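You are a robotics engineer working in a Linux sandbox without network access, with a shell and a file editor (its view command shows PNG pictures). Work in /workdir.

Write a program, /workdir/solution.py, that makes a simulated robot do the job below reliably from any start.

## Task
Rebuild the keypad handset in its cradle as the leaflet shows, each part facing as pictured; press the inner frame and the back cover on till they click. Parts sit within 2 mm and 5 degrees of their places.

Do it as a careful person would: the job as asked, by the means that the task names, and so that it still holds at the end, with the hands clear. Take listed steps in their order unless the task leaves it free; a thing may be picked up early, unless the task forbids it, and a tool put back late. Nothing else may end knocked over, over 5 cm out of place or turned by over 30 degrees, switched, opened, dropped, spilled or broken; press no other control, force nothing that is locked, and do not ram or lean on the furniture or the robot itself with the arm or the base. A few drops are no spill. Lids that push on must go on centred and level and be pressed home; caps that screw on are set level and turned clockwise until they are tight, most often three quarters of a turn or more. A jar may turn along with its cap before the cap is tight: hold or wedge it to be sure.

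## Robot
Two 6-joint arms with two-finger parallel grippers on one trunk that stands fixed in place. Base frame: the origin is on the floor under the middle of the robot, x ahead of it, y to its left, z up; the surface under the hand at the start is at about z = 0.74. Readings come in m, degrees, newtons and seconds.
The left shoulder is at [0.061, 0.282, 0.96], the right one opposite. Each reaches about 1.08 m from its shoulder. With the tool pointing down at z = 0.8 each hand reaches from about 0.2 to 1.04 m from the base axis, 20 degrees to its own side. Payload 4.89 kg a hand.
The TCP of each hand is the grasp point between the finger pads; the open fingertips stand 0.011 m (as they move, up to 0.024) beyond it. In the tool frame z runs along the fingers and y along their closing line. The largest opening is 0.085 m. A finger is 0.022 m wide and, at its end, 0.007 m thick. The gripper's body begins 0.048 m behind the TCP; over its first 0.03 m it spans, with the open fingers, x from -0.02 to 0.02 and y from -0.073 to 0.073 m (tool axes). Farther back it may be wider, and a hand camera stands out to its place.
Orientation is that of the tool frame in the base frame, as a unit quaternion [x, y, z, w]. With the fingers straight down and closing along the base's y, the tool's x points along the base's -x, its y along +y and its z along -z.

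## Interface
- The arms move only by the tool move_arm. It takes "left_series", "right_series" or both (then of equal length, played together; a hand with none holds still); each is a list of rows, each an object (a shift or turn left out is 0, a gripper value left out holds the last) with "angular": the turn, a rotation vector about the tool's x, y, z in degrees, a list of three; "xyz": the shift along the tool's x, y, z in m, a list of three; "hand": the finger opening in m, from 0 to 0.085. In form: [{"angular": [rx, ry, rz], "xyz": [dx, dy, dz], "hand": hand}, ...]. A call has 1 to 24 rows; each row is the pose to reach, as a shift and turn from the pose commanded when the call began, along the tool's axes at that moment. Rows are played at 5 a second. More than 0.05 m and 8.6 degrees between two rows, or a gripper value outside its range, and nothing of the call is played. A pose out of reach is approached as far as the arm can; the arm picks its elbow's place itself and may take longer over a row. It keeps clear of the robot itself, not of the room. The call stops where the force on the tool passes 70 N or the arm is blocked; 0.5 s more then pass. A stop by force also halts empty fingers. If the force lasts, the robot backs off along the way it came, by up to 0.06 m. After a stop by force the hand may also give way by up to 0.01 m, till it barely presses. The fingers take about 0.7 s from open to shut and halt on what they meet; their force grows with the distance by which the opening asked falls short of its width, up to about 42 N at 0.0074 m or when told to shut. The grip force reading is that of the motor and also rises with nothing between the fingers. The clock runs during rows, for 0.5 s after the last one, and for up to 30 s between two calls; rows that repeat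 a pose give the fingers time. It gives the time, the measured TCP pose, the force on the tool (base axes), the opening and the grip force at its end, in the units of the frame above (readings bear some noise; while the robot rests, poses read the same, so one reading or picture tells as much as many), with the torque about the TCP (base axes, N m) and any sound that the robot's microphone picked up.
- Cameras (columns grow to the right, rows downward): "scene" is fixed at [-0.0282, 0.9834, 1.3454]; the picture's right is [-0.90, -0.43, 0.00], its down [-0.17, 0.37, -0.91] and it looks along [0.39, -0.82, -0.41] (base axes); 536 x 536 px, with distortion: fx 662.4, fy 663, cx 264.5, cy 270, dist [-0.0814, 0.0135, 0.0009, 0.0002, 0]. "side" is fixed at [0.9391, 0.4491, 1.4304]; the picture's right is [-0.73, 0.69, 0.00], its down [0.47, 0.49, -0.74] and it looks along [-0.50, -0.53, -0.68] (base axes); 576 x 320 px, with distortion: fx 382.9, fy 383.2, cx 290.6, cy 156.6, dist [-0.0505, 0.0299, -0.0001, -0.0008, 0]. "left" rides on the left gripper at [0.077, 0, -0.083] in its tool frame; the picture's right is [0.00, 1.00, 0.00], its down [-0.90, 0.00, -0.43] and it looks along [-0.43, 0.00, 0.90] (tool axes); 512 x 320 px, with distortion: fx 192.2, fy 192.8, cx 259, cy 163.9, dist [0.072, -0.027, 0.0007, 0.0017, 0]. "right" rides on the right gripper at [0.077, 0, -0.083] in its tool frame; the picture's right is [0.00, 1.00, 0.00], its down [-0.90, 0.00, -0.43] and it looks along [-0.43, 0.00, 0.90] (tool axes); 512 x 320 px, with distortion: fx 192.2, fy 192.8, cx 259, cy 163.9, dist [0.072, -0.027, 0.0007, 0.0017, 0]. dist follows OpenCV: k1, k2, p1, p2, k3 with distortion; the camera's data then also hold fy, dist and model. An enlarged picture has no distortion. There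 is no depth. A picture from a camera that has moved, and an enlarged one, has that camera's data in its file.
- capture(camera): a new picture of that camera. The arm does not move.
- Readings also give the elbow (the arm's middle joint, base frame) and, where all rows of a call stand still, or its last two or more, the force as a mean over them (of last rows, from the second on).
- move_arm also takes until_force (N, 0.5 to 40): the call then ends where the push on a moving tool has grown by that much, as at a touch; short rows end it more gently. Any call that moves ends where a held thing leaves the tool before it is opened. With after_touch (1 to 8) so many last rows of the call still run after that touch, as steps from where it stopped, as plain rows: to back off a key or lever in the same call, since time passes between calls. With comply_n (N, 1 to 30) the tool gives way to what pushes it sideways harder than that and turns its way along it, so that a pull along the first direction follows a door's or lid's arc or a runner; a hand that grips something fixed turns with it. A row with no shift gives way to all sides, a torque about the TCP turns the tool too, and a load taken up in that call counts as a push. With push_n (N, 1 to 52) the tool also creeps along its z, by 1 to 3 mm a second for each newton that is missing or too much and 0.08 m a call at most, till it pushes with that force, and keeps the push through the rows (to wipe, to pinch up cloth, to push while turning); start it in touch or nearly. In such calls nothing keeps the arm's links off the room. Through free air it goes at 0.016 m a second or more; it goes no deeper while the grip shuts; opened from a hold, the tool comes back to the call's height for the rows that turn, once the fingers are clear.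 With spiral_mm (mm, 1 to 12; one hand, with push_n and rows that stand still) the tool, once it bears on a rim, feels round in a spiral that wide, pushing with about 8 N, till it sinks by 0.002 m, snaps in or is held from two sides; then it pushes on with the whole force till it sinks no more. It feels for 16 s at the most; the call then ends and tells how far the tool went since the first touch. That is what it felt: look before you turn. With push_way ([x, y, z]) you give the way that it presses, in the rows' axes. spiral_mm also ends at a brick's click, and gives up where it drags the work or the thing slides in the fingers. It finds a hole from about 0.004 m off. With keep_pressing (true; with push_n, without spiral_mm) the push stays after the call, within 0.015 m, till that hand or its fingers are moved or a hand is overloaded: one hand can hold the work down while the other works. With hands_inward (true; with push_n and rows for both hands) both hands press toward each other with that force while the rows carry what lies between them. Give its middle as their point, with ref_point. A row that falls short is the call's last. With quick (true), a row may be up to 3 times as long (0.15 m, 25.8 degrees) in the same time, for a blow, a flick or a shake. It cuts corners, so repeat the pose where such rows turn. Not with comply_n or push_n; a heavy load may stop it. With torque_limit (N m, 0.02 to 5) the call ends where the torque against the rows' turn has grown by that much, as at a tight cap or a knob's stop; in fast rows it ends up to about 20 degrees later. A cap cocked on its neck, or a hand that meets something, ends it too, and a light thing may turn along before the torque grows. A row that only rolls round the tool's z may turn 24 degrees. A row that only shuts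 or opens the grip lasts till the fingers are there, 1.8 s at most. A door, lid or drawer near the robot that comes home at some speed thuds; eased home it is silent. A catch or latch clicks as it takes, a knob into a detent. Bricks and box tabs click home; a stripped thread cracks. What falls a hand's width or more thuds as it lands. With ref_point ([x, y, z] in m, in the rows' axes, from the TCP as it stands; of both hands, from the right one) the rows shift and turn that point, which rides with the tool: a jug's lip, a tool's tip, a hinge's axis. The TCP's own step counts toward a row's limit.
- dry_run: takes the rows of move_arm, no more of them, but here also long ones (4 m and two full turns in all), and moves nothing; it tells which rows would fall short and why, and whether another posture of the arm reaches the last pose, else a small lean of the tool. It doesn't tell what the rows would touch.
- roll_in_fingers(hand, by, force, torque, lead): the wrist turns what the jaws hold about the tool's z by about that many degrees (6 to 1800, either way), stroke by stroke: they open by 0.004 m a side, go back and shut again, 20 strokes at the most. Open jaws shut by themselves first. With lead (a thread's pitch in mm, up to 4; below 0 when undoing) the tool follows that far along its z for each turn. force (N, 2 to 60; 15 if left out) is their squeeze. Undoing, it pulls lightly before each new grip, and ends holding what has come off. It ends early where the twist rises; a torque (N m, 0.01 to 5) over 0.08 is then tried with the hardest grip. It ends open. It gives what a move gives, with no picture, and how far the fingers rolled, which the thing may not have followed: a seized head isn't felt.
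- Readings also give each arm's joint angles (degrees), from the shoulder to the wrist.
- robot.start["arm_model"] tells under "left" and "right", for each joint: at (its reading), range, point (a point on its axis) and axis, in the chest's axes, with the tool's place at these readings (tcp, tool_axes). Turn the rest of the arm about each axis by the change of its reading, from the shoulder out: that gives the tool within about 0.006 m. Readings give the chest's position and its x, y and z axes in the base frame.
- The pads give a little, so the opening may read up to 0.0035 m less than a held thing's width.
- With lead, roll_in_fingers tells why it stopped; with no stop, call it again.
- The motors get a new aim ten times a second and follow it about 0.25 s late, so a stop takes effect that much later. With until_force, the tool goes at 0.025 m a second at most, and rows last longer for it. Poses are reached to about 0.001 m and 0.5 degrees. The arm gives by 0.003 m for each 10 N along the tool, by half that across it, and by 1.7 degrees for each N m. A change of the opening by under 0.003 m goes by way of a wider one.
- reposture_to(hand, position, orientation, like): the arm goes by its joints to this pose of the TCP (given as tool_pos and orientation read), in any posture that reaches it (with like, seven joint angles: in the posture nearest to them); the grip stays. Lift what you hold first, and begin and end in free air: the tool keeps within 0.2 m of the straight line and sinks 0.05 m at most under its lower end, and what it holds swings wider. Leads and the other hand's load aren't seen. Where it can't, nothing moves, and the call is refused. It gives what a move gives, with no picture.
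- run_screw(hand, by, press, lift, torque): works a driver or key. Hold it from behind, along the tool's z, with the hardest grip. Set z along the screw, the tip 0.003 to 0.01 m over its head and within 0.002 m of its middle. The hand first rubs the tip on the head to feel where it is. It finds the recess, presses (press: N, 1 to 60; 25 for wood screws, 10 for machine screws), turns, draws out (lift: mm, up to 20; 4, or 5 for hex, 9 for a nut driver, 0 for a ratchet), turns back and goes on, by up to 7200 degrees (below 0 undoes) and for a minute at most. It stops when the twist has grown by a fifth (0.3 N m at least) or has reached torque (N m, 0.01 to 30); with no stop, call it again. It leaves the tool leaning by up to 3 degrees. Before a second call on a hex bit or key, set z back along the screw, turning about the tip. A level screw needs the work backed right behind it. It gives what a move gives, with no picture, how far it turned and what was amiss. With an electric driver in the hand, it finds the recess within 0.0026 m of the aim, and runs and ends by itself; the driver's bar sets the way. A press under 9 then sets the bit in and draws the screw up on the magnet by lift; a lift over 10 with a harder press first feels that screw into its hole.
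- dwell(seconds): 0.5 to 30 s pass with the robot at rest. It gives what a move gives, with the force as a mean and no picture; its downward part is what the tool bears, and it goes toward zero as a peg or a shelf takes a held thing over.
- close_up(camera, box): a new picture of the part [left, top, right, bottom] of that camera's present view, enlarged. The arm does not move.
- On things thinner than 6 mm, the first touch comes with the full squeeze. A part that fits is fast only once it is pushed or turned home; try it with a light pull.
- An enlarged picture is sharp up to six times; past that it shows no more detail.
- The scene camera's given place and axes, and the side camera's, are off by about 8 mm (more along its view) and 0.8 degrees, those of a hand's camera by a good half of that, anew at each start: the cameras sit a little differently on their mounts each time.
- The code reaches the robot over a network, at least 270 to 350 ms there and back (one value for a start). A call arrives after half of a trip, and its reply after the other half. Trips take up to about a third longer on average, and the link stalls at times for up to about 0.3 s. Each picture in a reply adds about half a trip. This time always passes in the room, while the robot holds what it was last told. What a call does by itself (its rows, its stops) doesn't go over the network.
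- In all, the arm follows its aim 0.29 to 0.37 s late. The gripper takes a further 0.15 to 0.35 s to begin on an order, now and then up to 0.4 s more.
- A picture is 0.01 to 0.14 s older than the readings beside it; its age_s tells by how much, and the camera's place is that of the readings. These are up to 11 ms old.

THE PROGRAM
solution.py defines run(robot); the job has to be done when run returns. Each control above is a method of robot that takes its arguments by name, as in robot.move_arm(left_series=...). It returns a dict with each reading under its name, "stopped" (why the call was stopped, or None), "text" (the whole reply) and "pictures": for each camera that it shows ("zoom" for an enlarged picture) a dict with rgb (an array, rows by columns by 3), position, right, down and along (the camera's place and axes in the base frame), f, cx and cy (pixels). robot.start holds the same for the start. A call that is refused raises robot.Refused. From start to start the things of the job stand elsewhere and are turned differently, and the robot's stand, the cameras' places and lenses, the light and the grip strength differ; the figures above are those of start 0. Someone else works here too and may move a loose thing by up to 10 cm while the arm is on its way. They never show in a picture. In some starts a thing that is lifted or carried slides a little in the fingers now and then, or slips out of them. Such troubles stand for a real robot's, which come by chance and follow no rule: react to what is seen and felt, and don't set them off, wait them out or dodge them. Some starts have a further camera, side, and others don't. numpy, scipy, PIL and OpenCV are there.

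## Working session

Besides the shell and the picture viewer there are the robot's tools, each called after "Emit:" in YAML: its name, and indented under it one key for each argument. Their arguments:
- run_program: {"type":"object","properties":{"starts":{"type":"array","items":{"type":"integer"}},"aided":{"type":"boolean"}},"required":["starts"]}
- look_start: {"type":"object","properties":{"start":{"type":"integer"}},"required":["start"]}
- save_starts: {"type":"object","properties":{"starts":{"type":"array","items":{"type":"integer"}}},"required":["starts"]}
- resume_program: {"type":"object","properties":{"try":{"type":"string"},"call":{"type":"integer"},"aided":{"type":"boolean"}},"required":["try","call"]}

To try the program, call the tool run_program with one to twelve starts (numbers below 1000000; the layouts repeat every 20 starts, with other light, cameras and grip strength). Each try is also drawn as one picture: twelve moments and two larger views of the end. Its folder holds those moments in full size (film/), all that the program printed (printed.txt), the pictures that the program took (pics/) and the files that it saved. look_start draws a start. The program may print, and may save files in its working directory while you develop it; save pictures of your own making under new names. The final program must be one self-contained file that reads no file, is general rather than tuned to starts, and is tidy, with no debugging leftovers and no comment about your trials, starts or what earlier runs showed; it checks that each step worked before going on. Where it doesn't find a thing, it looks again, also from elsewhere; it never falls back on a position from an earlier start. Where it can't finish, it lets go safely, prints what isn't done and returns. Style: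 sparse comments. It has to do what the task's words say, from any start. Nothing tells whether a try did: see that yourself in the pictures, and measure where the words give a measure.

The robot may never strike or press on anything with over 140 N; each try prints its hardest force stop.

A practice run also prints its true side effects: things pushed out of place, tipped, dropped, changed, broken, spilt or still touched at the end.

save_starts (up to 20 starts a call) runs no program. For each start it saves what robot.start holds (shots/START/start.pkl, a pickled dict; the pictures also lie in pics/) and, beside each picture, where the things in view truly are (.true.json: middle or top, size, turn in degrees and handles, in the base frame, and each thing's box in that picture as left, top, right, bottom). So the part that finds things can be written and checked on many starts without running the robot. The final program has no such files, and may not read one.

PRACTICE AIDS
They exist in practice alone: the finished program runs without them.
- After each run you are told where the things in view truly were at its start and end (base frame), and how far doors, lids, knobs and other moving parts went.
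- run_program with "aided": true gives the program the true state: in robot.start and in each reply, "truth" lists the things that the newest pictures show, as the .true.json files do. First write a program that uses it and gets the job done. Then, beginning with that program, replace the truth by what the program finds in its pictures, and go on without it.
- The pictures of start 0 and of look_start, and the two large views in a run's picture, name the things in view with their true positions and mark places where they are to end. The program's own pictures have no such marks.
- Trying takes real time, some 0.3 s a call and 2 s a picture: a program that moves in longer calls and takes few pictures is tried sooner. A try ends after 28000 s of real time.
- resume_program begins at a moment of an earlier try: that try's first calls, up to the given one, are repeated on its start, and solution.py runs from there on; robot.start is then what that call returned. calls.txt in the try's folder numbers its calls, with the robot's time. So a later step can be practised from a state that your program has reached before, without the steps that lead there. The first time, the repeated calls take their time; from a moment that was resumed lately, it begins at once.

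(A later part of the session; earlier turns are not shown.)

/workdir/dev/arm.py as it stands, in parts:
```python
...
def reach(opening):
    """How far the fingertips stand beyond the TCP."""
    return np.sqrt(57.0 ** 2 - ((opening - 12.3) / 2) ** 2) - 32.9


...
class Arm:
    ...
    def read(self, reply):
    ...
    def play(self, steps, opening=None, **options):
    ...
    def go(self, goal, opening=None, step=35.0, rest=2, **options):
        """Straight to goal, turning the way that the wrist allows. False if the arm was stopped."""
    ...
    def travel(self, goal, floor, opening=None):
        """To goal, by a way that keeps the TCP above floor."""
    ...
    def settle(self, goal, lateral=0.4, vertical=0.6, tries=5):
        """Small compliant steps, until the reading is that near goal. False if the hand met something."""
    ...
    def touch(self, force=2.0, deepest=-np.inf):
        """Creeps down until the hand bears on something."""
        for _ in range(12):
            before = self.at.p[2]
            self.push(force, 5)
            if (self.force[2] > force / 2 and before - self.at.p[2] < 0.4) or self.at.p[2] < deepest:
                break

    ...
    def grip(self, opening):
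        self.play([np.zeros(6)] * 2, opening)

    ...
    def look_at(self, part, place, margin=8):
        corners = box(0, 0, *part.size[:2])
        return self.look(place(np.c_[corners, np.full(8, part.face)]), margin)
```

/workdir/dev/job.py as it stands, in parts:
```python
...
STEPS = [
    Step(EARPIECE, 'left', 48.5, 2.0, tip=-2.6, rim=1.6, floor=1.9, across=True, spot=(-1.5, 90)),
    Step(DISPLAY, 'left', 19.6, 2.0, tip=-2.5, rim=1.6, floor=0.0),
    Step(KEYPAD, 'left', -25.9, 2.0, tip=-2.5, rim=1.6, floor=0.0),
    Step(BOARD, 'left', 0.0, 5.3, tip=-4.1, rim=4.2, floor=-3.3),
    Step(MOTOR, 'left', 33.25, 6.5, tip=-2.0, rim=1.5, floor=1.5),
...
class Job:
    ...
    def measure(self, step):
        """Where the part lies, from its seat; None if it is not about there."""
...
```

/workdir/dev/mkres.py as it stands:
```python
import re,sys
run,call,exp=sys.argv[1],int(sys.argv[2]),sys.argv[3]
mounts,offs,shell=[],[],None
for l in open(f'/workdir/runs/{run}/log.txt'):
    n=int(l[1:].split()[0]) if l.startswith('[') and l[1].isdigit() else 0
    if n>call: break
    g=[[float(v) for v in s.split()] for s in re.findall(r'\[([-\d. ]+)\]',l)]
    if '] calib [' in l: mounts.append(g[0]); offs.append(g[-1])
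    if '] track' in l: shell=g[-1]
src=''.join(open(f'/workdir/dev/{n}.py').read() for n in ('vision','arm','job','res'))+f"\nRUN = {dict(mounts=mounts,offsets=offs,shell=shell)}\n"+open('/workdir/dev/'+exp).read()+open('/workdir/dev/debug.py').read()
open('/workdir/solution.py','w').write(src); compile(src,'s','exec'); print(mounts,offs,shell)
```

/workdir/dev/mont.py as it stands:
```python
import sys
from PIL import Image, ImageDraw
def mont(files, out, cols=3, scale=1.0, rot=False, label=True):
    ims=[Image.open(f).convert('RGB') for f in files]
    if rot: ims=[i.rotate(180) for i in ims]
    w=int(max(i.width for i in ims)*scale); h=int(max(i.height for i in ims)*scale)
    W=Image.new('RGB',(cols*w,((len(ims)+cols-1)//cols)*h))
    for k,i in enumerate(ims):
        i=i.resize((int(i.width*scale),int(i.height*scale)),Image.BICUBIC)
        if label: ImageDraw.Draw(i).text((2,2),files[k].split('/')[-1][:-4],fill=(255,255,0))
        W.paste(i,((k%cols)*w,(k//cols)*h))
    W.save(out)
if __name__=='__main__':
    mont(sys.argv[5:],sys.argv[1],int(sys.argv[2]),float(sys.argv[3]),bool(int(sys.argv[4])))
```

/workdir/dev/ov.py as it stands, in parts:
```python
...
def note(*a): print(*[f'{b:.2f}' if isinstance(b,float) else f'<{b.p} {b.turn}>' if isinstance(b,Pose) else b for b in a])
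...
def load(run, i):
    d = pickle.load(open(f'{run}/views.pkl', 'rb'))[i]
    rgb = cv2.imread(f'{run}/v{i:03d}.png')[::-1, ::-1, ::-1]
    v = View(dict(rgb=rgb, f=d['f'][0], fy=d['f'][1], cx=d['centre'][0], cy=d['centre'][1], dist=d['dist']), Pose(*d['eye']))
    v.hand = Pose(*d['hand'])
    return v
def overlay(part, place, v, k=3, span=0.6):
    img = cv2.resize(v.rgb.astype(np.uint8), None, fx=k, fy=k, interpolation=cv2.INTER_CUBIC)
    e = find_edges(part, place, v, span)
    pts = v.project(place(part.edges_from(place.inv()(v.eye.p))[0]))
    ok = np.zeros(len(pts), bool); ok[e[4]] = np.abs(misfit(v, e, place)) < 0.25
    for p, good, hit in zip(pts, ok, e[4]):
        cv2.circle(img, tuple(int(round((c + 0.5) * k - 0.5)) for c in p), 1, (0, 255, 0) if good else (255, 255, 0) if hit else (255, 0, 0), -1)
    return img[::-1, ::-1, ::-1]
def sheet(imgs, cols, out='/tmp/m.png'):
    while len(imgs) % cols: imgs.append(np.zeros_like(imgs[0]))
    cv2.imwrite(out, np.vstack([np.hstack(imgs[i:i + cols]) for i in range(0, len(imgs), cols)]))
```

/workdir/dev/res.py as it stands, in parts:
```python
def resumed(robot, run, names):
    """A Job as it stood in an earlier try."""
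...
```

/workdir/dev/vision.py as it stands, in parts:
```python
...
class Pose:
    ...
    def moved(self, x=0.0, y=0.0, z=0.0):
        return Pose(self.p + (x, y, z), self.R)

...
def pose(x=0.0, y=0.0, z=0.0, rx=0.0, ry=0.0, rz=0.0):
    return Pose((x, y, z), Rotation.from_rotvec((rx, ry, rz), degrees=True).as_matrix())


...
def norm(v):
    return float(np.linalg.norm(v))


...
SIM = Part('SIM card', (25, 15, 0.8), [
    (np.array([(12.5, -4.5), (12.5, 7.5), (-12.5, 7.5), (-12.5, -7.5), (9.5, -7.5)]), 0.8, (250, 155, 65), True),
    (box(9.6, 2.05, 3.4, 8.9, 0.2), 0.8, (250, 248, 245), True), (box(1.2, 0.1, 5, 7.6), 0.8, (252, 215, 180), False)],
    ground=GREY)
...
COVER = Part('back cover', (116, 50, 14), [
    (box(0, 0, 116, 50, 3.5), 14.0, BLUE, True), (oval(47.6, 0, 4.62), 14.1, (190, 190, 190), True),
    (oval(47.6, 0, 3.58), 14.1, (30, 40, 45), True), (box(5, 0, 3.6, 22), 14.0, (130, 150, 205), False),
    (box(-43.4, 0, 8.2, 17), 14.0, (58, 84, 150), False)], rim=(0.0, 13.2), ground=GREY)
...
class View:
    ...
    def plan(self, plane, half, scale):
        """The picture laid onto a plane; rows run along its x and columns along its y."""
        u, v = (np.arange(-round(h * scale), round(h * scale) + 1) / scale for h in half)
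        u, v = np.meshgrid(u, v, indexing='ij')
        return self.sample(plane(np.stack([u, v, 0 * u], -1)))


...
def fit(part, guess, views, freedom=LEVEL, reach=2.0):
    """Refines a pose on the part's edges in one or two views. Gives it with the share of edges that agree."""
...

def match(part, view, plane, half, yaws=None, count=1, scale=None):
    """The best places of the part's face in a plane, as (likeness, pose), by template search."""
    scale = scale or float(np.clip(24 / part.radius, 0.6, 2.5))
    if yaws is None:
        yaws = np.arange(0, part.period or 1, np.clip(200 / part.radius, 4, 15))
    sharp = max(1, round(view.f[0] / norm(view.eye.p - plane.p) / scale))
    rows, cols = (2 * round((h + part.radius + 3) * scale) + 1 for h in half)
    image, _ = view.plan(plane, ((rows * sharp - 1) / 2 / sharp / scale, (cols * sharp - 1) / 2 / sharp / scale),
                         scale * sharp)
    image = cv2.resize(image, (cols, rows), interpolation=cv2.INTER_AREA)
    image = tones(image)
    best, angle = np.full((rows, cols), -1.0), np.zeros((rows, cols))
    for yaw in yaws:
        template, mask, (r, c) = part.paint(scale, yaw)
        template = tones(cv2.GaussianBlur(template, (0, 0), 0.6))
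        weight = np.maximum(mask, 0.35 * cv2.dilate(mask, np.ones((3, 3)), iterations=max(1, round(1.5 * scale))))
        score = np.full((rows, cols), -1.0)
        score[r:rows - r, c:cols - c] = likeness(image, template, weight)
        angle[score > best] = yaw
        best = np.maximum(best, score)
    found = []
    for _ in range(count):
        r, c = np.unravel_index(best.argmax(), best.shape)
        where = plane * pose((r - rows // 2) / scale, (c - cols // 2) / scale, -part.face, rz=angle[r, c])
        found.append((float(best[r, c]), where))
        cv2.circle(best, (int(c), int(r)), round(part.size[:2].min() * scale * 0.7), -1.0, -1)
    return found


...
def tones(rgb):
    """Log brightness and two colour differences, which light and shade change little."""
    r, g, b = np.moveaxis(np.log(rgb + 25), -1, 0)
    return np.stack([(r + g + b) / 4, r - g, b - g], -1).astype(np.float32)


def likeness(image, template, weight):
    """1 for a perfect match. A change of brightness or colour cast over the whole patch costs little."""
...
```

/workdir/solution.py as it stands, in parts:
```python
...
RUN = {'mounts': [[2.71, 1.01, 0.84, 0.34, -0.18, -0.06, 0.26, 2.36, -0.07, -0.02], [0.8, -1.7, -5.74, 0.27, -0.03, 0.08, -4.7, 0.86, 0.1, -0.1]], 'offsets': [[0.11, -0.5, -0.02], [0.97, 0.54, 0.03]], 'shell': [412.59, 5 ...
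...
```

```bash
cd /workdir; d=$(ls -d runs/025*); echo $d; cut -c1-200 $d/log.txt; grep TRUE $d/trace.txt | grep sim
```

```text
runs/025_start15
[7 v1 568s] find SIM card 2 <[414.59  50.12 770.  ] [ 0.1  -4.43 -0.64]> 0.94 0.77
[7 v1 568s] RESULT SIM card <[6.35 0.07 0.52] [ 0.1  -4.43 -0.64]>
[13 v1 578s] touched [ 0.21  0.65 -0.05] [-0.4 -0.7  2.2] 20.20
[14 v1 581s] closed [0.01 0.25 0.45] [0.8 0.2 3.6] 12.20 1.20
[21 v4 589s] find SIM card 2 <[414.73  49.67 769.4 ] [-0.05 -4.74  1.32]> 0.94 0.77
[21 v4 589s] RESULT SIM card <[ 6.49 -0.38 -0.08] [-0.05 -4.74  1.32]>
[25 v6 594s] find SIM card 2 <[414.61  49.65 769.81] [ 0.28 -4.49  1.32]> 0.95 0.76
[25 v6 594s] RESULT SIM card <[ 6.37 -0.4   0.33] [ 0.28 -4.49  1.32]>
[33 v6 607s] touched [ 0.29  0.05 -0.02] [-0.3 -0.9  2.1] 21.00
[34 v6 608s] closed [ 0.39 -0.35  0.88] [ 0.  -1.3  5. ] 11.30 0.10
[42 v9 618s] find SIM card 2 <[414.19  50.24 770.26] [ 0.83 -4.03  0.32]> 0.97 0.77
[42 v9 618s] RESULT SIM card <[5.95 0.19 0.78] [ 0.83 -4.03  0.32]>
      TRUE orange sim card [415.  50. 771.] (-91.0, 3)
      TRUE orange sim card [414.  50. 771.] (-90.0, 1)
      TRUE orange sim card [414.  50. 771.] (-89.0, 3)
      TRUE orange sim card [414.  50. 771.] (-90.0, 0)
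      TRUE orange sim card [414.  50. 771.] (-90.0, 3)
```

```bash
cd /workdir; cat > dev/e6.py <<'E'

def run(robot):
  try:
    job, step = resumed(robot, RUN, 'SIM card')
    arm = job.arm
    for k in range(3):
        off = job.measure(step)
        seat = job.shell * step.seat
        w = 15
        o = w + 2 * abs(off.p[1]) + 4
        goal = seat * pose(off.p[0], 0, 1.4 + reach(o))
        arm.travel(goal.moved(z=10), job.cruise, opening=o)
        arm.settle(goal.moved(z=3), 0.4, 1)
        arm.touch(2)
        note('touched', arm.at.p - goal.p, arm.force, arm.opening)
        arm.grip(w - 0.8 - 0.4 * k)
        note('closed', arm.at.p - goal.p, arm.force, arm.opening, arm.squeeze)
        arm.look_at(SIM, seat, 12)
        goal = seat * pose(0, 0, 1.4 + reach(o))
        way = arm.at.R.T @ (goal.p - arm.at.p) * (1, 1, 0)
        arm.play([np.r_[way * min(1, i / 6), 0, 0, 0] for i in range(1, 9)], push_n=1)
        note('moved', arm.at.p - goal.p, arm.force, arm.opening, arm.squeeze, arm.stopped)
        arm.look_at(SIM, seat, 12)
        arm.grip(w + 5)
        arm.go(arm.at.moved(z=15), step=5, rest=0)
        off = job.measure(step)
        if np.abs(off.p[:2]).max() < 1.1 and off.tilt < 2.5:
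            break
  except Exception:
    note(_tb.format_exc())
E
python3 dev/mkres.py 020_start15 360 e6.py
```

```text
[[2.71, 1.01, 0.84, 0.34, -0.18, -0.06, 0.26, 2.36, -0.07, -0.02], [0.8, -1.7, -5.74, 0.27, -0.03, 0.08, -4.7, 0.86, 0.1, -0.1]] [[0.11, -0.5, -0.02], [0.97, 0.54, 0.03]] [412.59, 50.05, 761.98]
```

Emit:
resume_program:
  try: "020_start15"
  call: 360
  aided: true

```text
start 15: the program ran to its end; ended at 595 s after 25 calls; force stops 0; side effects: none; picture: runs/026_start15/film.png
truly, at the start (base frame, m): white keypad middle [0.363, 0.145, 0.756], turned -90.0 degrees; silver display middle [0.463, 0.145, 0.756], turned -90.0 degrees; small black earpiece middle [0.488, 0.215, 0.756], turned -90.0 degrees; green main board middle [0.413, 0.295, 0.756], turned -90.0 degrees; square phone camera middle [0.413, 0.215, 0.758], turned -90.0 degrees; round vibration motor middle [0.338, 0.215, 0.757], turned -90.0 degrees; gold loudspeaker middle [0.493, -0.12, 0.757], turned -90.0 degrees; orange sim card middle [0.428, -0.12, 0.755], turned -90.0 degrees; yellow battery middle [0.343, -0.12, 0.758], turned -90.0 degrees; grey inner frame middle [0.413, -0.045, 0.759], turned -90.0 degrees; blue back cover middle [0.375, -0.228, 0.755], turned 91.0 degrees; keypad phone leaflet middle [0.711, 0.059, 0.873], turned -86.0 degrees; yellow spares carton middle [0.917, -0.422, 0.815], turned -86.0 degrees; white spares carton middle [0.92, -0.415, 0.785], turned -93.0 degrees; blue front shell middle [0.413, 0.05, 0.767], turned -90.0 degrees; aluminium cradle middle [0.413, 0.05, 0.757], turned -90.0 degrees
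truly, at the end (base frame, m): green main board middle [0.413, 0.05, 0.768], turned -90.0 degrees; square phone camera middle [0.46, 0.05, 0.772], turned -89.0 degrees; round vibration motor middle [0.446, 0.05, 0.77], turned -91.0 degrees; gold loudspeaker middle [0.37, 0.051, 0.772], turned -90.0 degrees; orange sim card middle [0.408, 0.05, 0.77], turned -91.0 degrees; yellow battery middle [0.343, -0.12, 0.758], turned -90.0 degrees; grey inner frame middle [0.413, 0.05, 0.772], turned -91.0 degrees; blue back cover middle [0.375, -0.228, 0.755], turned 91.0 degrees; blue front shell middle [0.413, 0.05, 0.767], turned -90.0 degrees; aluminium cradle middle [0.413, 0.05, 0.757], turned -90.0 degrees; green work board middle [0.413, 0.05, 0.747], turned -90.0 degrees; keypad phone leaflet middle [0.711, 0.059, 0.873], turned -86.0 degrees
```

```bash
cd /workdir; d=$(ls -d runs/026*); echo $d; grep -v "find SIM" $d/log.txt | cut -c1-200; grep TRUE $d/trace.txt | grep sim
```

```text
runs/026_start15
[7 v1 568s] RESULT SIM card <[6.57 0.05 0.1 ] [ 0.18 -4.88 -0.6 ]>
[15 v1 581s] touched [-0.11 -0.35 -0.08] [-0.2  0.8  3.2] 19.70
[16 v1 583s] closed [-0.11 -0.05  0.22] [-0.8  0.7  3.8] 13.70 0.80
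[18 v2 586s] moved [-0.04 -0.25  0.42] [ 0.6 -0.4 -0.8] 13.30 0.00 None
[25 v5 594s] RESULT SIM card <[ 0.14  0.05 -0.24] [-0.07 -0.7  -0.56]>
      TRUE orange sim card [415.  50. 771.] (-91.0, 3)
      TRUE orange sim card [414.  50. 771.] (-89.0, 1)
      TRUE orange sim card [408.  49. 770.] (-91.0, 0)
      TRUE orange sim card [408.  50. 770.] (-91.0, 0)
```

```bash
cd /workdir; grep -nE "\-\-\-\- SIM|find SIM" runs/020_start13/log.txt | head -12 | cut -c1-220; python3 dev/mont.py /tmp/m.png 2 1.6 0 runs/020_start13/v106.png runs/020_start13/v107.png runs/020_start17/v088.png runs/020_start13/v099.png; python3 - <<'E'
import pickle
d=pickle.load(open('/workdir/shots/17/start.pkl','rb'))
print(d['arm_model']['right'])
E
grep -h SLID runs/020_start*/log.txt | cut -c1-100 | awk '!s[$5 $6]++' | head -30
```

```text
151:[412 v106 682s] ---- SIM card ((0.24 [ 441.83 -317.83  754.98] 137) (0.24 [ 438.8  -292.93  754.98] 178) (0.22 [ 442.44 -303.86  754.98] 178))
152:[414 v107 686s] ---- SIM card ((0.15 [ 428.47 -122.36  754.98] 14) (0.11 [ 360.44 -112.64  754.98] -3) (0.11 [ 323.39 -112.04  754.98] 82))
153:[416 v108 692s] ---- SIM card ((0.23 [ 441.23 -314.07  754.98] 137) (0.23 [ 440.62 -294.03  754.98] 178) (0.19 [ 444.26 -303.75  754.98] 165))
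154:[418 v109 697s] ---- SIM card ((0.16 [ 363.22 -112.25  754.98] -17) (0.15 [ 363.22 -123.79  754.98] -3) (0.11 [ 326.17 -109.21  754.98] 69))
155:[421 v110 704s] ---- SIM card ((0.20 [523.22 370.64 754.98] -127) (0.18 [533.55 370.03 754.98] -127) (0.17 [474.63 370.03 754.98] -127))
156:[423 v111 708s] ---- SIM card ((0.20 [269.08  81.24 754.98] -17) (0.20 [270.29  95.21 754.98] -31) (0.20 [270.29 196.03 754.98] -31))
157:[425 v112 713s] ---- SIM card ((0.21 [527.48 375.38 754.98] -127) (0.20 [516.54 374.78 754.98] -127) (0.19 [426.65 375.99 754.98] -127))
159:[429 v114 722s] find SIM card 2 <[416.33  50.66 770.83] [  2.81   3.62 -15.39]> 0.18 -0.57
160:[429 v114 722s] find SIM card 13 <[415.49  47.74 771.79] [-36.2    0.42 -14.05]> 0.26 -0.50
163:[435 v116 737s] ---- SIM card ((0.25 [ 436.88 -286.76  754.98] 178) (0.23 [ 440.52 -297.08  754.98] 178) (0.22 [ 443.56 -311.05  754.98] 165))
164:[439 v118 744s] find SIM card 4 <[ 434.3  -287.41  762.06] [  -1.26   -0.82 -160.95]> 0.17 0.18
165:[439 v118 744s] find SIM card 26 <[ 435.32 -290.53  761.68] [  -4.74   -5.38 -161.73]> 0.17 0.19
{'at': [12.95, 14.7, 0.0, 93.21, 107.9, 90.0, 12.95], 'range': [[-170.0, 170.0], [-95.0, 112.0], [0.0, 0.0], [2.0, 164.0], [-66.0, 273.0], [-170.0, 170.0], [-175.0, 175.0]], 'point': [[0.06, -0.42, 0.0], [0.0291, -0.2855, 0.0], [0.0291, -0.2855, 0.0], [0.1635, -0.389, 0.4111], [0.5271, -0.3054, 0.2905], [0.4986, -0.1816, 0.2905], [0.596, -0.1592, 0.1905]], 'axis': [[0.0, 0.0, 1.0], [-0.2242, 0.9745, 0.0], [0.0, 0.0, 0.0], [-0.2242, 0.9745, 0.0], [0.2242, -0.9745, 0.0], [-0.9745, -0.2242, 0.0001], [-0.0001, 0.0, -1.0]], 'slides': [False, False, False, False, False, False, False], 'tcp': [0.596, -0.1592, 0.0485], 'tool_axes': [[-1.0, 0.0, 0.0001], [0.0, 1.0, 0.0], [-0.0001, 0.0, -1.0]]}
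[449 v116 694s] SLID [-0.09 -0.03 -4.36] 0.90 0.23 50.00
[452 v117 702s] SLID [-0.11 -0.01 -4.38] 0.90 0.22 50.00
[454 v118 705s] SLID [-0.07 -0.03 -4.48] 0.89 0.25 50.00
[463 v119 720s] SLID [-0.13  0.14 -7.95] 0.90 0.44 50.00
[466 v120 729s] SLID [-0.07  0.13 -7.9 ] 0.90 0.44 50.00
[468 v121 731s] SLID [-0.1   0.21 -7.76] 0.90 0.44 50.00
[483 v122 757s] SLID [ -0.19   0.42 -11.7 ] 0.90 0.44 50.00
[486 v123 765s] SLID [ -0.15   0.68 -10.43] 0.89 0.40 50.00grep: warning: stray \ before -
grep: warning: stray \ before -
grep: warning: stray \ before -
```

View /tmp/m.png

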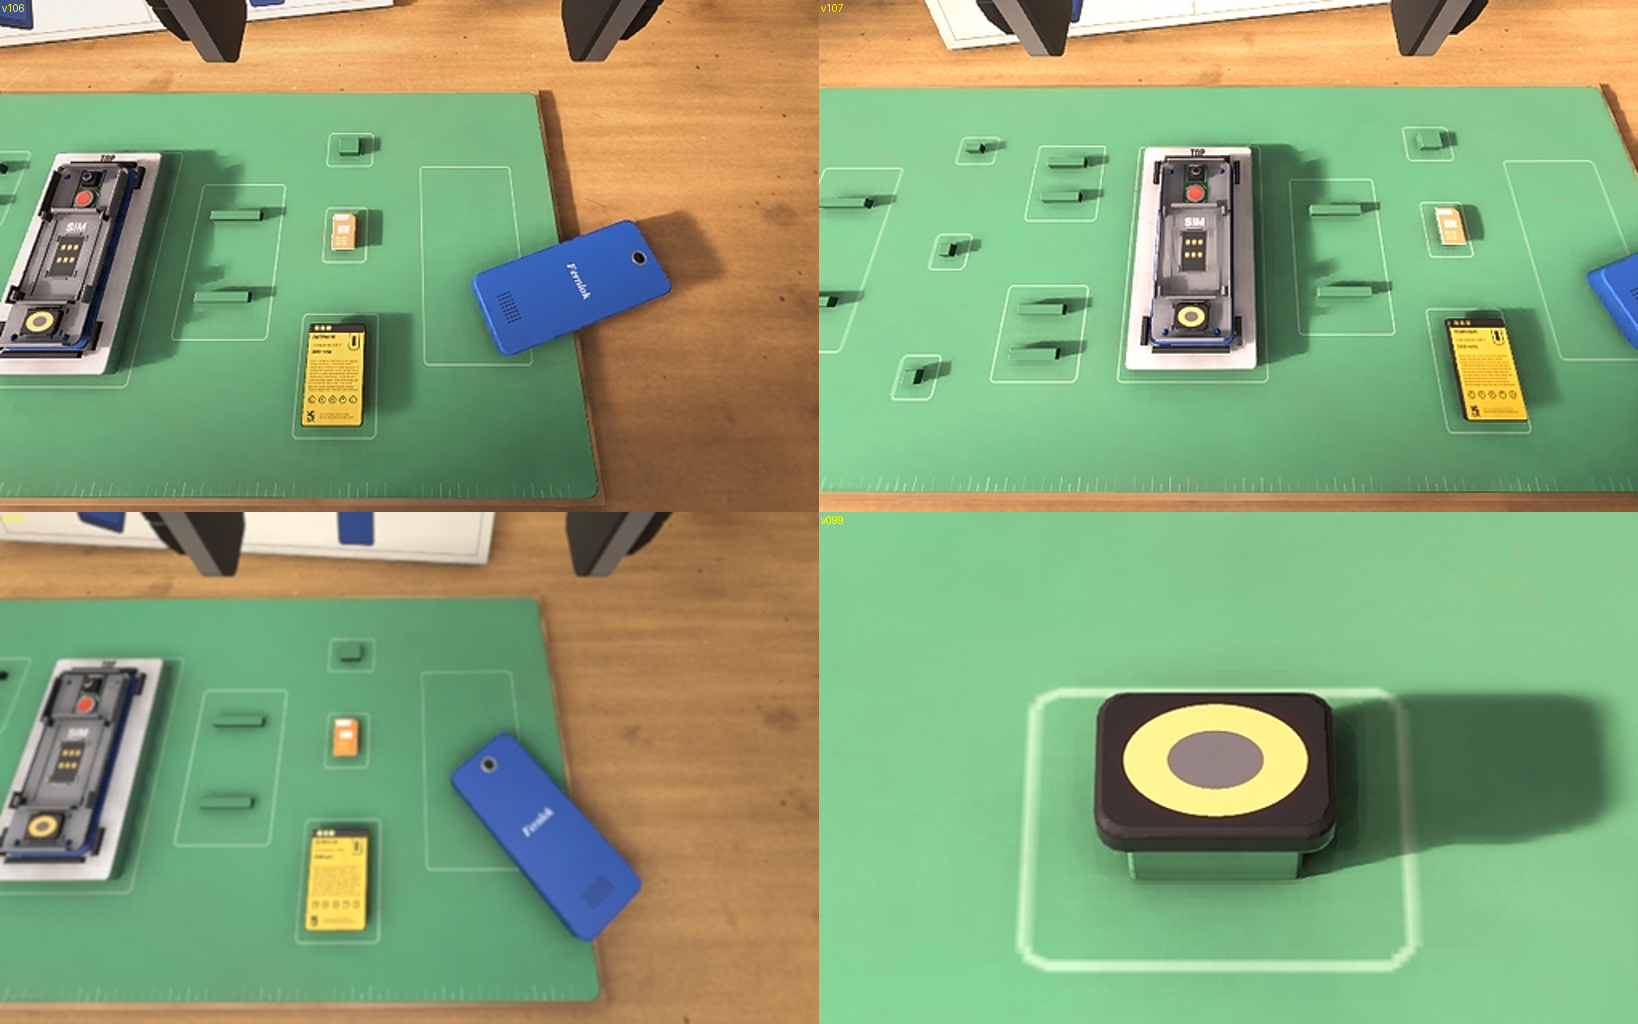

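```bash
cd /workdir; for d in runs/018_start* runs/017_start*; do echo "$d $(grep -cE 'SLID' $d/log.txt) $(grep -cE 'left the tool' $d/log.txt)"; done | paste - - - -; grep -hE "SLID" runs/018_start*/log.txt | cut -c1-80 | awk 'NR%3==1' | head -24 | paste - -; cat > /tmp/t.py <<'E'
exec(open('/workdir/dev/ov.py').read())
for run,i,p in (('020_start13',106,(428,-120)),('020_start17',88,(478,-120))):
    v=load('/workdir/runs/'+run,i)
    img,_=v.plan(pose(*p,755.8),(18,14),1)
    print(img[6:31:3,14].round(), img[0,0], img[18,5:24:2].round())
    print(match(SIM,v,pose(*p,755.8),(5,5)))
E
python3 /tmp/t.py
```

```text
runs/018_start0 4 0	runs/018_start11 2 0	runs/018_start12 1 0	runs/018_start13 0 0
runs/018_start15 2 1	runs/018_start16 0 0	runs/018_start17 1 0	runs/018_start18 5 0
runs/018_start3 0 0	runs/018_start4 1 0	runs/018_start8 2 0	runs/018_start9 1 0
runs/017_start10 0 0	runs/017_start11 0 1	runs/017_start12 0 1	runs/017_start14 0 0
runs/017_start2 2 0	runs/017_start3 0 0	runs/017_start4 0 0	runs/017_start5 0 0
runs/017_start6 1 0	runs/017_start7 0 0	runs/017_start8 0 1	runs/017_start9 2 2
[131 v44 208s] SLID <[ 0.01 -0.06  1.55] [-13.82   0.01   0.04]> 0.51	[137 v47 216s] SLID <[-0.01  0.07  0.14] [0.09 0.   0.06]> 0.60
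[88 v30 146s] SLID <[ 0.01  0.03 -1.85] [0.24 0.2  0.11]> 1.00	[132 v44 215s] SLID <[ 0.   -0.43 -0.51] [-0.46  0.01 -0.03]> 0.70
[135 v46 213s] SLID <[-0.   -0.14 -0.29] [-0.42  0.03  0.02]> 0.45	[135 v44 224s] SLID <[ 0.04 -0.24 -0.36] [-0.03 -0.   -0.02]> 0.74
[132 v46 209s] SLID <[-0.    0.02  0.04] [-0.3   0.01 -0.05]> 0.69	
[[246. 229. 180.]
 [247. 219. 160.]
 [241. 211. 154.]
 [233. 195. 139.]
 [244. 233. 208.]
 [254. 238. 208.]
 [232. 189. 137.]
 [252. 241. 233.]
 [179. 180. 141.]] [124.84 181.81 130.36] [[ 82.  63.  31.]
 [239. 198. 141.]
 [237. 199. 150.]
 [254. 243. 223.]
 [248. 236. 214.]
 [253. 244. 220.]
 [253. 230. 193.]
 [227. 191. 138.]
 [163. 176. 131.]
 [126. 172. 121.]]
[(0.16046571731567383, <__main__.Pose object at 0x7fa39409bcb0>)]
[[230. 173. 106.]
 [255. 182.  96.]
 [254. 183.  98.]
 [244. 178. 104.]
 [255. 246. 212.]
 [255. 227. 186.]
 [239. 173. 113.]
 [255. 254. 235.]
 [185. 180. 150.]] [107.35 163.6  121.6 ] [[131. 100.  56.]
 [234. 162.  95.]
 [253. 206. 152.]
 [255. 245. 209.]
 [255. 248. 215.]
 [255. 241. 203.]
 [255. 208. 153.]
 [240. 171. 100.]
 [176. 157. 103.]
 [106. 143. 102.]]
[(0.6528870463371277, <__main__.Pose object at 0x7fa39409bd10>)]
```

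```bash
cd /workdir; cp dev/vision.py dev/vision_v3.py; cp dev/job.py dev/job_v3.py; cp dev/arm.py dev/arm_v3.py
python3 - <<'E'
s=open('/workdir/dev/vision.py').read()
old=s[s.index("        template = tones(cv2.GaussianBlur(template, (0, 0), 0.6))"):s.index("        angle[score > best] = yaw")]
new='''        weight = np.maximum(mask, 0.35 * cv2.dilate(mask, np.ones((3, 3)), iterations=max(1, round(1.5 * scale))))
        template = cv2.GaussianBlur(template, (0, 0), 0.6)
        glare = (255 - template) * (template.max(-1, keepdims=True) / 255) ** 2
        score = np.full((rows, cols), -1.0)
        score[r:rows - r, c:cols - c] = np.max([likeness(image, tones(template + k * glare), weight)
                                                for k in GLARES], 0)
'''
s=s.replace(old,new).replace("def match(part,","GLARES = (0.0, 0.45)\n\n\ndef match(part,")
open('/workdir/dev/vision.py','w').write(s)
E
cat > dev/t7.py <<'E'
exec(open('/workdir/dev/ov.py').read())
import re,glob,time
NAMES={'earpiece':'earpiece','display':'display','keypad':'white keypad','main board':'main board','vibration motor':'motor','camera':'camera','inner frame':'inner frame','loudspeaker':'loudspeaker','SIM card':'sim card','battery':'battery','back cover':'back cover'}
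res={}
for run in sorted(glob.glob('/workdir/runs/020_start*')):
    T={}
    for l in open(run+'/trace.txt'):
        m=re.match(r'\s+TRUE (.*?) \[(.*?)\]',l)
        if m: T.setdefault(m[1],np.array([float(v) for v in m[2].split()]))
    seen=set()
    for l in open(run+'/log.txt'):
        m=re.match(r'\[\d+ v(\d+) \d+s\] ---- (.*?) \(\(',l)
        if not m or m[2] in seen: continue
        seen.add(m[2])
        part=[s.part for s in STEPS if s.part.name==m[2]][0]
        p=[v for k,v in T.items() if NAMES[m[2]] in k][0]
        v=load(run,int(m[1]))
        out=[]
        for GLARES in ((0.0,),(0.0,0.45)):
            f=match(part,v,pose(v.hand.p[0]-10,v.hand.p[1],(748 if part is COVER else 755)+part.face),(120,170),count=3)
            good=[a for a,b in f if norm(b.p[:2]-p[:2])<8]; bad=[a for a,b in f if norm(b.p[:2]-p[:2])>=8]
            out.append((max(good,default=0),max(bad,default=0)))
        res.setdefault(m[2],[]).append(out)
for k,r in res.items():
    r=np.array(r); print(k); print('  true',r[:,0,0],'\n     ->',r[:,1,0],'\n  false max',r[:,0,1].max().round(2),'->',r[:,1,1].max().round(2), 'beaten', (r[:,1,1]>r[:,1,0]).sum())
E
time python3 dev/t7.py
```

```text
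earpiece
  true [0.72 0.67 0.61 0.66 0.73 0.66 0.68 0.72 0.69 0.7  0.67 0.73] 
     -> [0.72 0.67 0.61 0.66 0.73 0.66 0.68 0.72 0.69 0.7  0.67 0.73] 
  false max 0.47 -> 0.47 beaten 0
display
  true [0.93 0.88 0.85 0.92 0.92 0.89 0.92 0.92 0.92 0.92 0.93 0.89] 
     -> [0.93 0.88 0.85 0.92 0.92 0.89 0.92 0.92 0.92 0.92 0.93 0.89] 
  false max 0.33 -> 0.36 beaten 0
keypad
  true [0.86 0.85 0.81 0.84 0.9  0.89 0.88 0.92 0.85 0.89 0.9  0.83] 
     -> [0.86 0.85 0.89 0.91 0.9  0.89 0.88 0.92 0.85 0.89 0.9  0.83] 
  false max 0.24 -> 0.24 beaten 0
main board
  true [0.84 0.91 0.9  0.88 0.87 0.91 0.83 0.86 0.74 0.81 0.84 0.86] 
     -> [0.87 0.91 0.92 0.91 0.88 0.91 0.89 0.93 0.74 0.84 0.91 0.87] 
  false max 0.32 -> 0.41 beaten 0
vibration motor
  true [0.87 0.88 0.78 0.81 0.88 0.76 0.87 0.82 0.84 0.84 0.83 0.91] 
     -> [0.87 0.88 0.91 0.89 0.88 0.93 0.87 0.89 0.84 0.85 0.89 0.91] 
  false max 0.14 -> 0.23 beaten 0
camera
  true [0.58 0.59 0.62 0.55 0.59 0.6  0.57 0.6  0.54 0.63 0.55 0.62] 
     -> [0.58 0.59 0.62 0.55 0.59 0.6  0.57 0.6  0.54 0.63 0.55 0.62] 
  false max 0.13 -> 0.15 beaten 0
inner frame
  true [0.65 0.62 0.57 0.72 0.72 0.68 0.7  0.7  0.7  0.6  0.68 0.68] 
     -> [0.65 0.62 0.57 0.72 0.72 0.68 0.7  0.7  0.7  0.6  0.68 0.68] 
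  false max 0.45 -> 0.45 beaten 0
loudspeaker
  true [0.6  0.52 0.54 0.67 0.65 0.58 0.6  0.59 0.61 0.65 0.62 0.63] 
     -> [0.6  0.57 0.64 0.7  0.65 0.59 0.6  0.59 0.61 0.65 0.62 0.63] 
  false max 0.39 -> 0.39 beaten 0
SIM card
  true [0.73 0.43 0.   0.65 0.65 0.52 0.66 0.7  0.79 0.69] 
     -> [0.73 0.65 0.72 0.65 0.65 0.69 0.66 0.7  0.79 0.69] 
  false max 0.26 -> 0.26 beaten 0
battery
  true [0.7  0.53 0.59 0.69 0.12 0.63 0.63 0.47] 
     -> [0.7  0.53 0.59 0.69 0.77 0.63 0.63 0.68] 
  false max -0.03 -> 0.42 beaten 0
back cover
  true [0.46 0.48 0.86 0.76 0.78 0.55 0.37 0.73] 
     -> [0.46 0.48 0.86 0.76 0.78 0.55 0.37 0.73] 
  false max -0.01 -> 0.04 beaten 0
real	5m23.748s
user	5m20.612s
sys	0m1.806s
```

```bash
cd /workdir; for s in 2 6 8 11 12 14 15 16; do echo "== $s"; awk '/---- back cover/{f=1} f' runs/020_start$s/log.txt | grep -vE ">>|----|in hand" | head -11 | cut -c1-150 | grep -E "find|before|load|down|RESULT"; done
```

```text
== 2
[409 v109 687s] find back cover 4 <[ 345.17 -333.79  747.72] [ 0.27 -0.25 86.39]> 0.69 0.63
[409 v109 687s] find back cover 26 <[ 345.17 -333.79  747.72] [ 0.27 -0.25 86.39]> 0.69 0.63
[412 v110 698s] before <[ 345.32 -333.76  748.03] [-0.    0.   86.38]> <[ 0.13 -0.28 -0.  ] [0.   0.   0.12]> 0.85
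[415 v111 702s] load <[ 0.17 -0.04 -0.  ] [0.   0.   0.18]> 0.64 49.80
[427 v113 724s] down <[-0.02  0.22  1.07] [ 0.31 -0.46  0.08]> [ 0.4 -0.8  2.9] 1
[433 v115 732s] find back cover 2 <[412.49 -50.   763.65] [ 0.04 -0.36 -0.28]> 0.60 0.41
[433 v115 732s] find back cover 13 <[412.52 -49.95 763.69] [ 0.51 -0.3  -0.35]> 0.61 0.41
[433 v115 732s] RESULT back cover <[-0.55  0.1  -0.05] [ 0.51 -0.29  0.28]>
== 6
[426 v112 653s] find back cover 4 <[ 631.37 -280.41  746.5 ] [  7.46   3.05 -34.6 ]> 0.69 0.38
[426 v112 653s] find back cover 26 <[ 631.37 -280.41  746.5 ] [  7.45   3.05 -34.6 ]> 0.69 0.38
[429 v113 661s] before <[ 632.11 -280.83  746.43] [  7.45   3.06 -34.68]> <[ 0.85  0.07 -0.  ] [-0.   -0.   -0.08]> 0.78
[433 v114 667s] load <[ 1.45 -0.08 -0.  ] [-0.   -0.    0.48]> 0.66 50.00
== 8
[409 v109 638s] find back cover 4 <[ 471.31 -261.92  747.97] [  0.91   0.21 128.12]> 0.91 0.53
[412 v110 644s] before <[ 472.52 -262.54  748.13] [  0.   -0.  128.1]> <[-1.19 -0.49 -0.  ] [0.   0.   0.09]> 0.82
[416 v111 650s] load <[ 1.94 -0.2   0.  ] [ 0.  -0.  -0.1]> 0.80 49.90
[429 v113 672s] down <[ 0.34 -0.14  0.47] [ 0.02 -0.14  0.04]> [ 0.8 -2.8  2.6] 2
[435 v115 680s] find back cover 2 <[512.99  50.26 763.89] [0.51 0.35 0.16]> 0.76 0.44
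[435 v115 680s] RESULT back cover <[-0.3  -0.22  0.05] [ 0.51  0.35 -0.16]>
== 11
[484 v129 819s] find back cover 4 <[ 506.84 -271.83  747.62] [   0.16   -0.37 -123.81]> 0.76 0.54
[487 v130 826s] before <[ 506.99 -271.76  747.83] [  -0.     -0.   -123.84]> <[-0.04  0.21 -0.  ] [-0.    0.   -0.05]> 0.71
[490 v131 831s] load <[ 0.9 -0.3 -0. ] [ 0.   -0.   -0.02]> 0.58 50.20
[503 v133 855s] down <[0.43 0.08 1.56] [-0.04 -0.14 -0.01]> [ 3.9 -0.1  2.2] 1
[509 v135 864s] find back cover 2 <[412.08   0.09 764.72] [-0.44 -0.59  0.25]> 0.55 0.52
[509 v135 864s] find back cover 13 <[412.08   0.09 764.72] [-0.44 -0.59  0.25]> 0.55 0.52
[509 v135 864s] RESULT back cover <[-0.79  0.16  1.19] [-0.44 -0.59 -0.09]>
== 12
[449 v118 721s] find back cover 4 <[ 400.48 -282.59  746.11] [  3.32  -7.89 142.92]> 0.92 0.53
[452 v119 725s] before <[ 400.77 -282.51  746.12] [  3.31  -7.89 142.95]> <[-0.18 -0.24 -0.  ] [-0.    0.    0.04]> 0.81
[455 v120 730s] load <[-0.08 -0.06 -0.  ] [-0.   -0.    0.15]> 0.79 50.00
[468 v122 754s] down <[-0.38 -0.3   0.35] [-0.04 -0.33 -0.07]> [0.9 0.3 3.1] 1
[476 v124 769s] find back cover 2 <[413.2   49.6  765.02] [-0.38 -0.26  0.  ]> 0.78 0.52
[476 v124 769s] RESULT back cover <[ 0.18 -0.37  1.33] [-0.38 -0.26 -0.04]>
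== 14
[445 v115 695s] find back cover 4 <[ 433.06 -228.13  747.68] [  0.59   0.66 176.52]> 0.91 0.76
[447 v116 697s] before <[ 433.26 -228.01  748.08] [  0.     0.   176.36]> <[-0.1  -0.22 -0.  ] [ 0.    0.   -0.06]> 0.66
[450 v117 701s] load <[ 0.07 -0.46 -0.  ] [-0.   -0.    0.36]> 0.72 50.00
[465 v119 730s] down <[-0.22 -0.11  0.68] [0.08 0.08 0.03]> [-0.8 -0.8  1.6] 2
[473 v121 744s] find back cover 2 <[413.42  50.45 764.87] [-0.02  0.   -0.41]> 0.76 0.61
[473 v121 744s] RESULT back cover <[-0.2   0.32  1.09] [-0.02  0.   -0.23]>
== 15
[454 v118 709s] find back cover 4 <[ 374.82 -227.9   748.05] [  -1.22   -0.49 -179.1 ]> 0.71 0.73
[456 v119 712s] before <[ 375.08 -227.85  748.08] [  -0.     -0.   -179.34]> <[-0.14 -0.   -0.  ] [ 0.    0.   -0.11]> 0.62
[459 v120 716s] load <[-0.23  0.03 -0.  ] [ 0.    0.   -0.07]> 0.59 50.00
[474 v122 742s] down <[-0.31  0.15  1.51] [-0.09  0.34  0.1 ]> [ 0.4 -0.6  2. ] 1
[482 v124 757s] find back cover 2 <[412.6   50.22 764.87] [-0.37 -0.07 -0.77]> 0.64 0.62
[482 v124 757s] find back cover 13 <[412.6   50.22 764.87] [-0.37 -0.07 -0.77]> 0.64 0.62
[482 v124 757s] RESULT back cover <[-0.61 -0.    1.09] [-0.36 -0.07  0.24]>
== 16
[413 v110 694s] find back cover 4 <[ 453.16 -220.97  747.81] [0.3  0.39 7.12]> 0.83 0.55
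[415 v111 697s] before <[ 452.62 -221.37  748.08] [-0.    0.    7.15]> <[-0.11 -0.14 -0.  ] [-0.    0.    0.08]> 0.77
[418 v112 702s] load <[ 0.13 -0.19 -0.  ] [-0.    0.    0.08]> 0.71 50.20
[431 v114 724s] down <[-0.08  0.15  1.18] [-0.23 -0.25 -0.14]> [-0.7 -0.6  1.7] 1
[437 v116 733s] find back cover 2 <[413.64  49.6  765.06] [ 0.18 -0.23  0.06]> 0.69 0.29
[437 v116 733s] find back cover 13 <[413.64  49.61 765.06] [ 0.22 -0.23  0.07]> 0.69 0.29
[437 v116 733s] RESULT back cover <[-0.25 -0.33  1.28] [ 0.22 -0.23 -0.12]>
```

```bash
cd /workdir; cat > /tmp/t.py <<'E'
exec(open('/workdir/dev/ov.py').read())
ims=[]
for run,i,p,r in (('020_start6',113,(632.11,-280.83,746.43),(7.45,3.06,-34.68)),('020_start6',114,(632.11,-280.83,746.43),(7.45,3.06,-34.68)),('020_start8',110,(472.52,-262.54,748.13),(0,0,128.1)),('020_start8',111,(471.31,-261.92,748.13),(0,0,128.1))):
    v=load('/workdir/runs/'+run,i)
    pl,s=fit(COVER,pose(*p,*r),[v]); note(pl,s)
    ims.append(overlay(COVER,pl,v,2)[:, :])
ims=[cv2.resize(i,(900,562),interpolation=cv2.INTER_AREA) for i in ims]
sheet(ims,2)
E
python3 /tmp/t.py
```

```text
<[ 632.12 -280.84  746.43] [  7.45   3.06 -34.68]> 0.77
<[ 633.01 -281.63  746.31] [  7.46   3.02 -34.14]> 0.63
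<[ 472.51 -262.54  748.13] [ -0.    0.  128.1]> 0.82
<[ 472.42 -261.87  748.13] [ -0.   0. 128.]> 0.79
```

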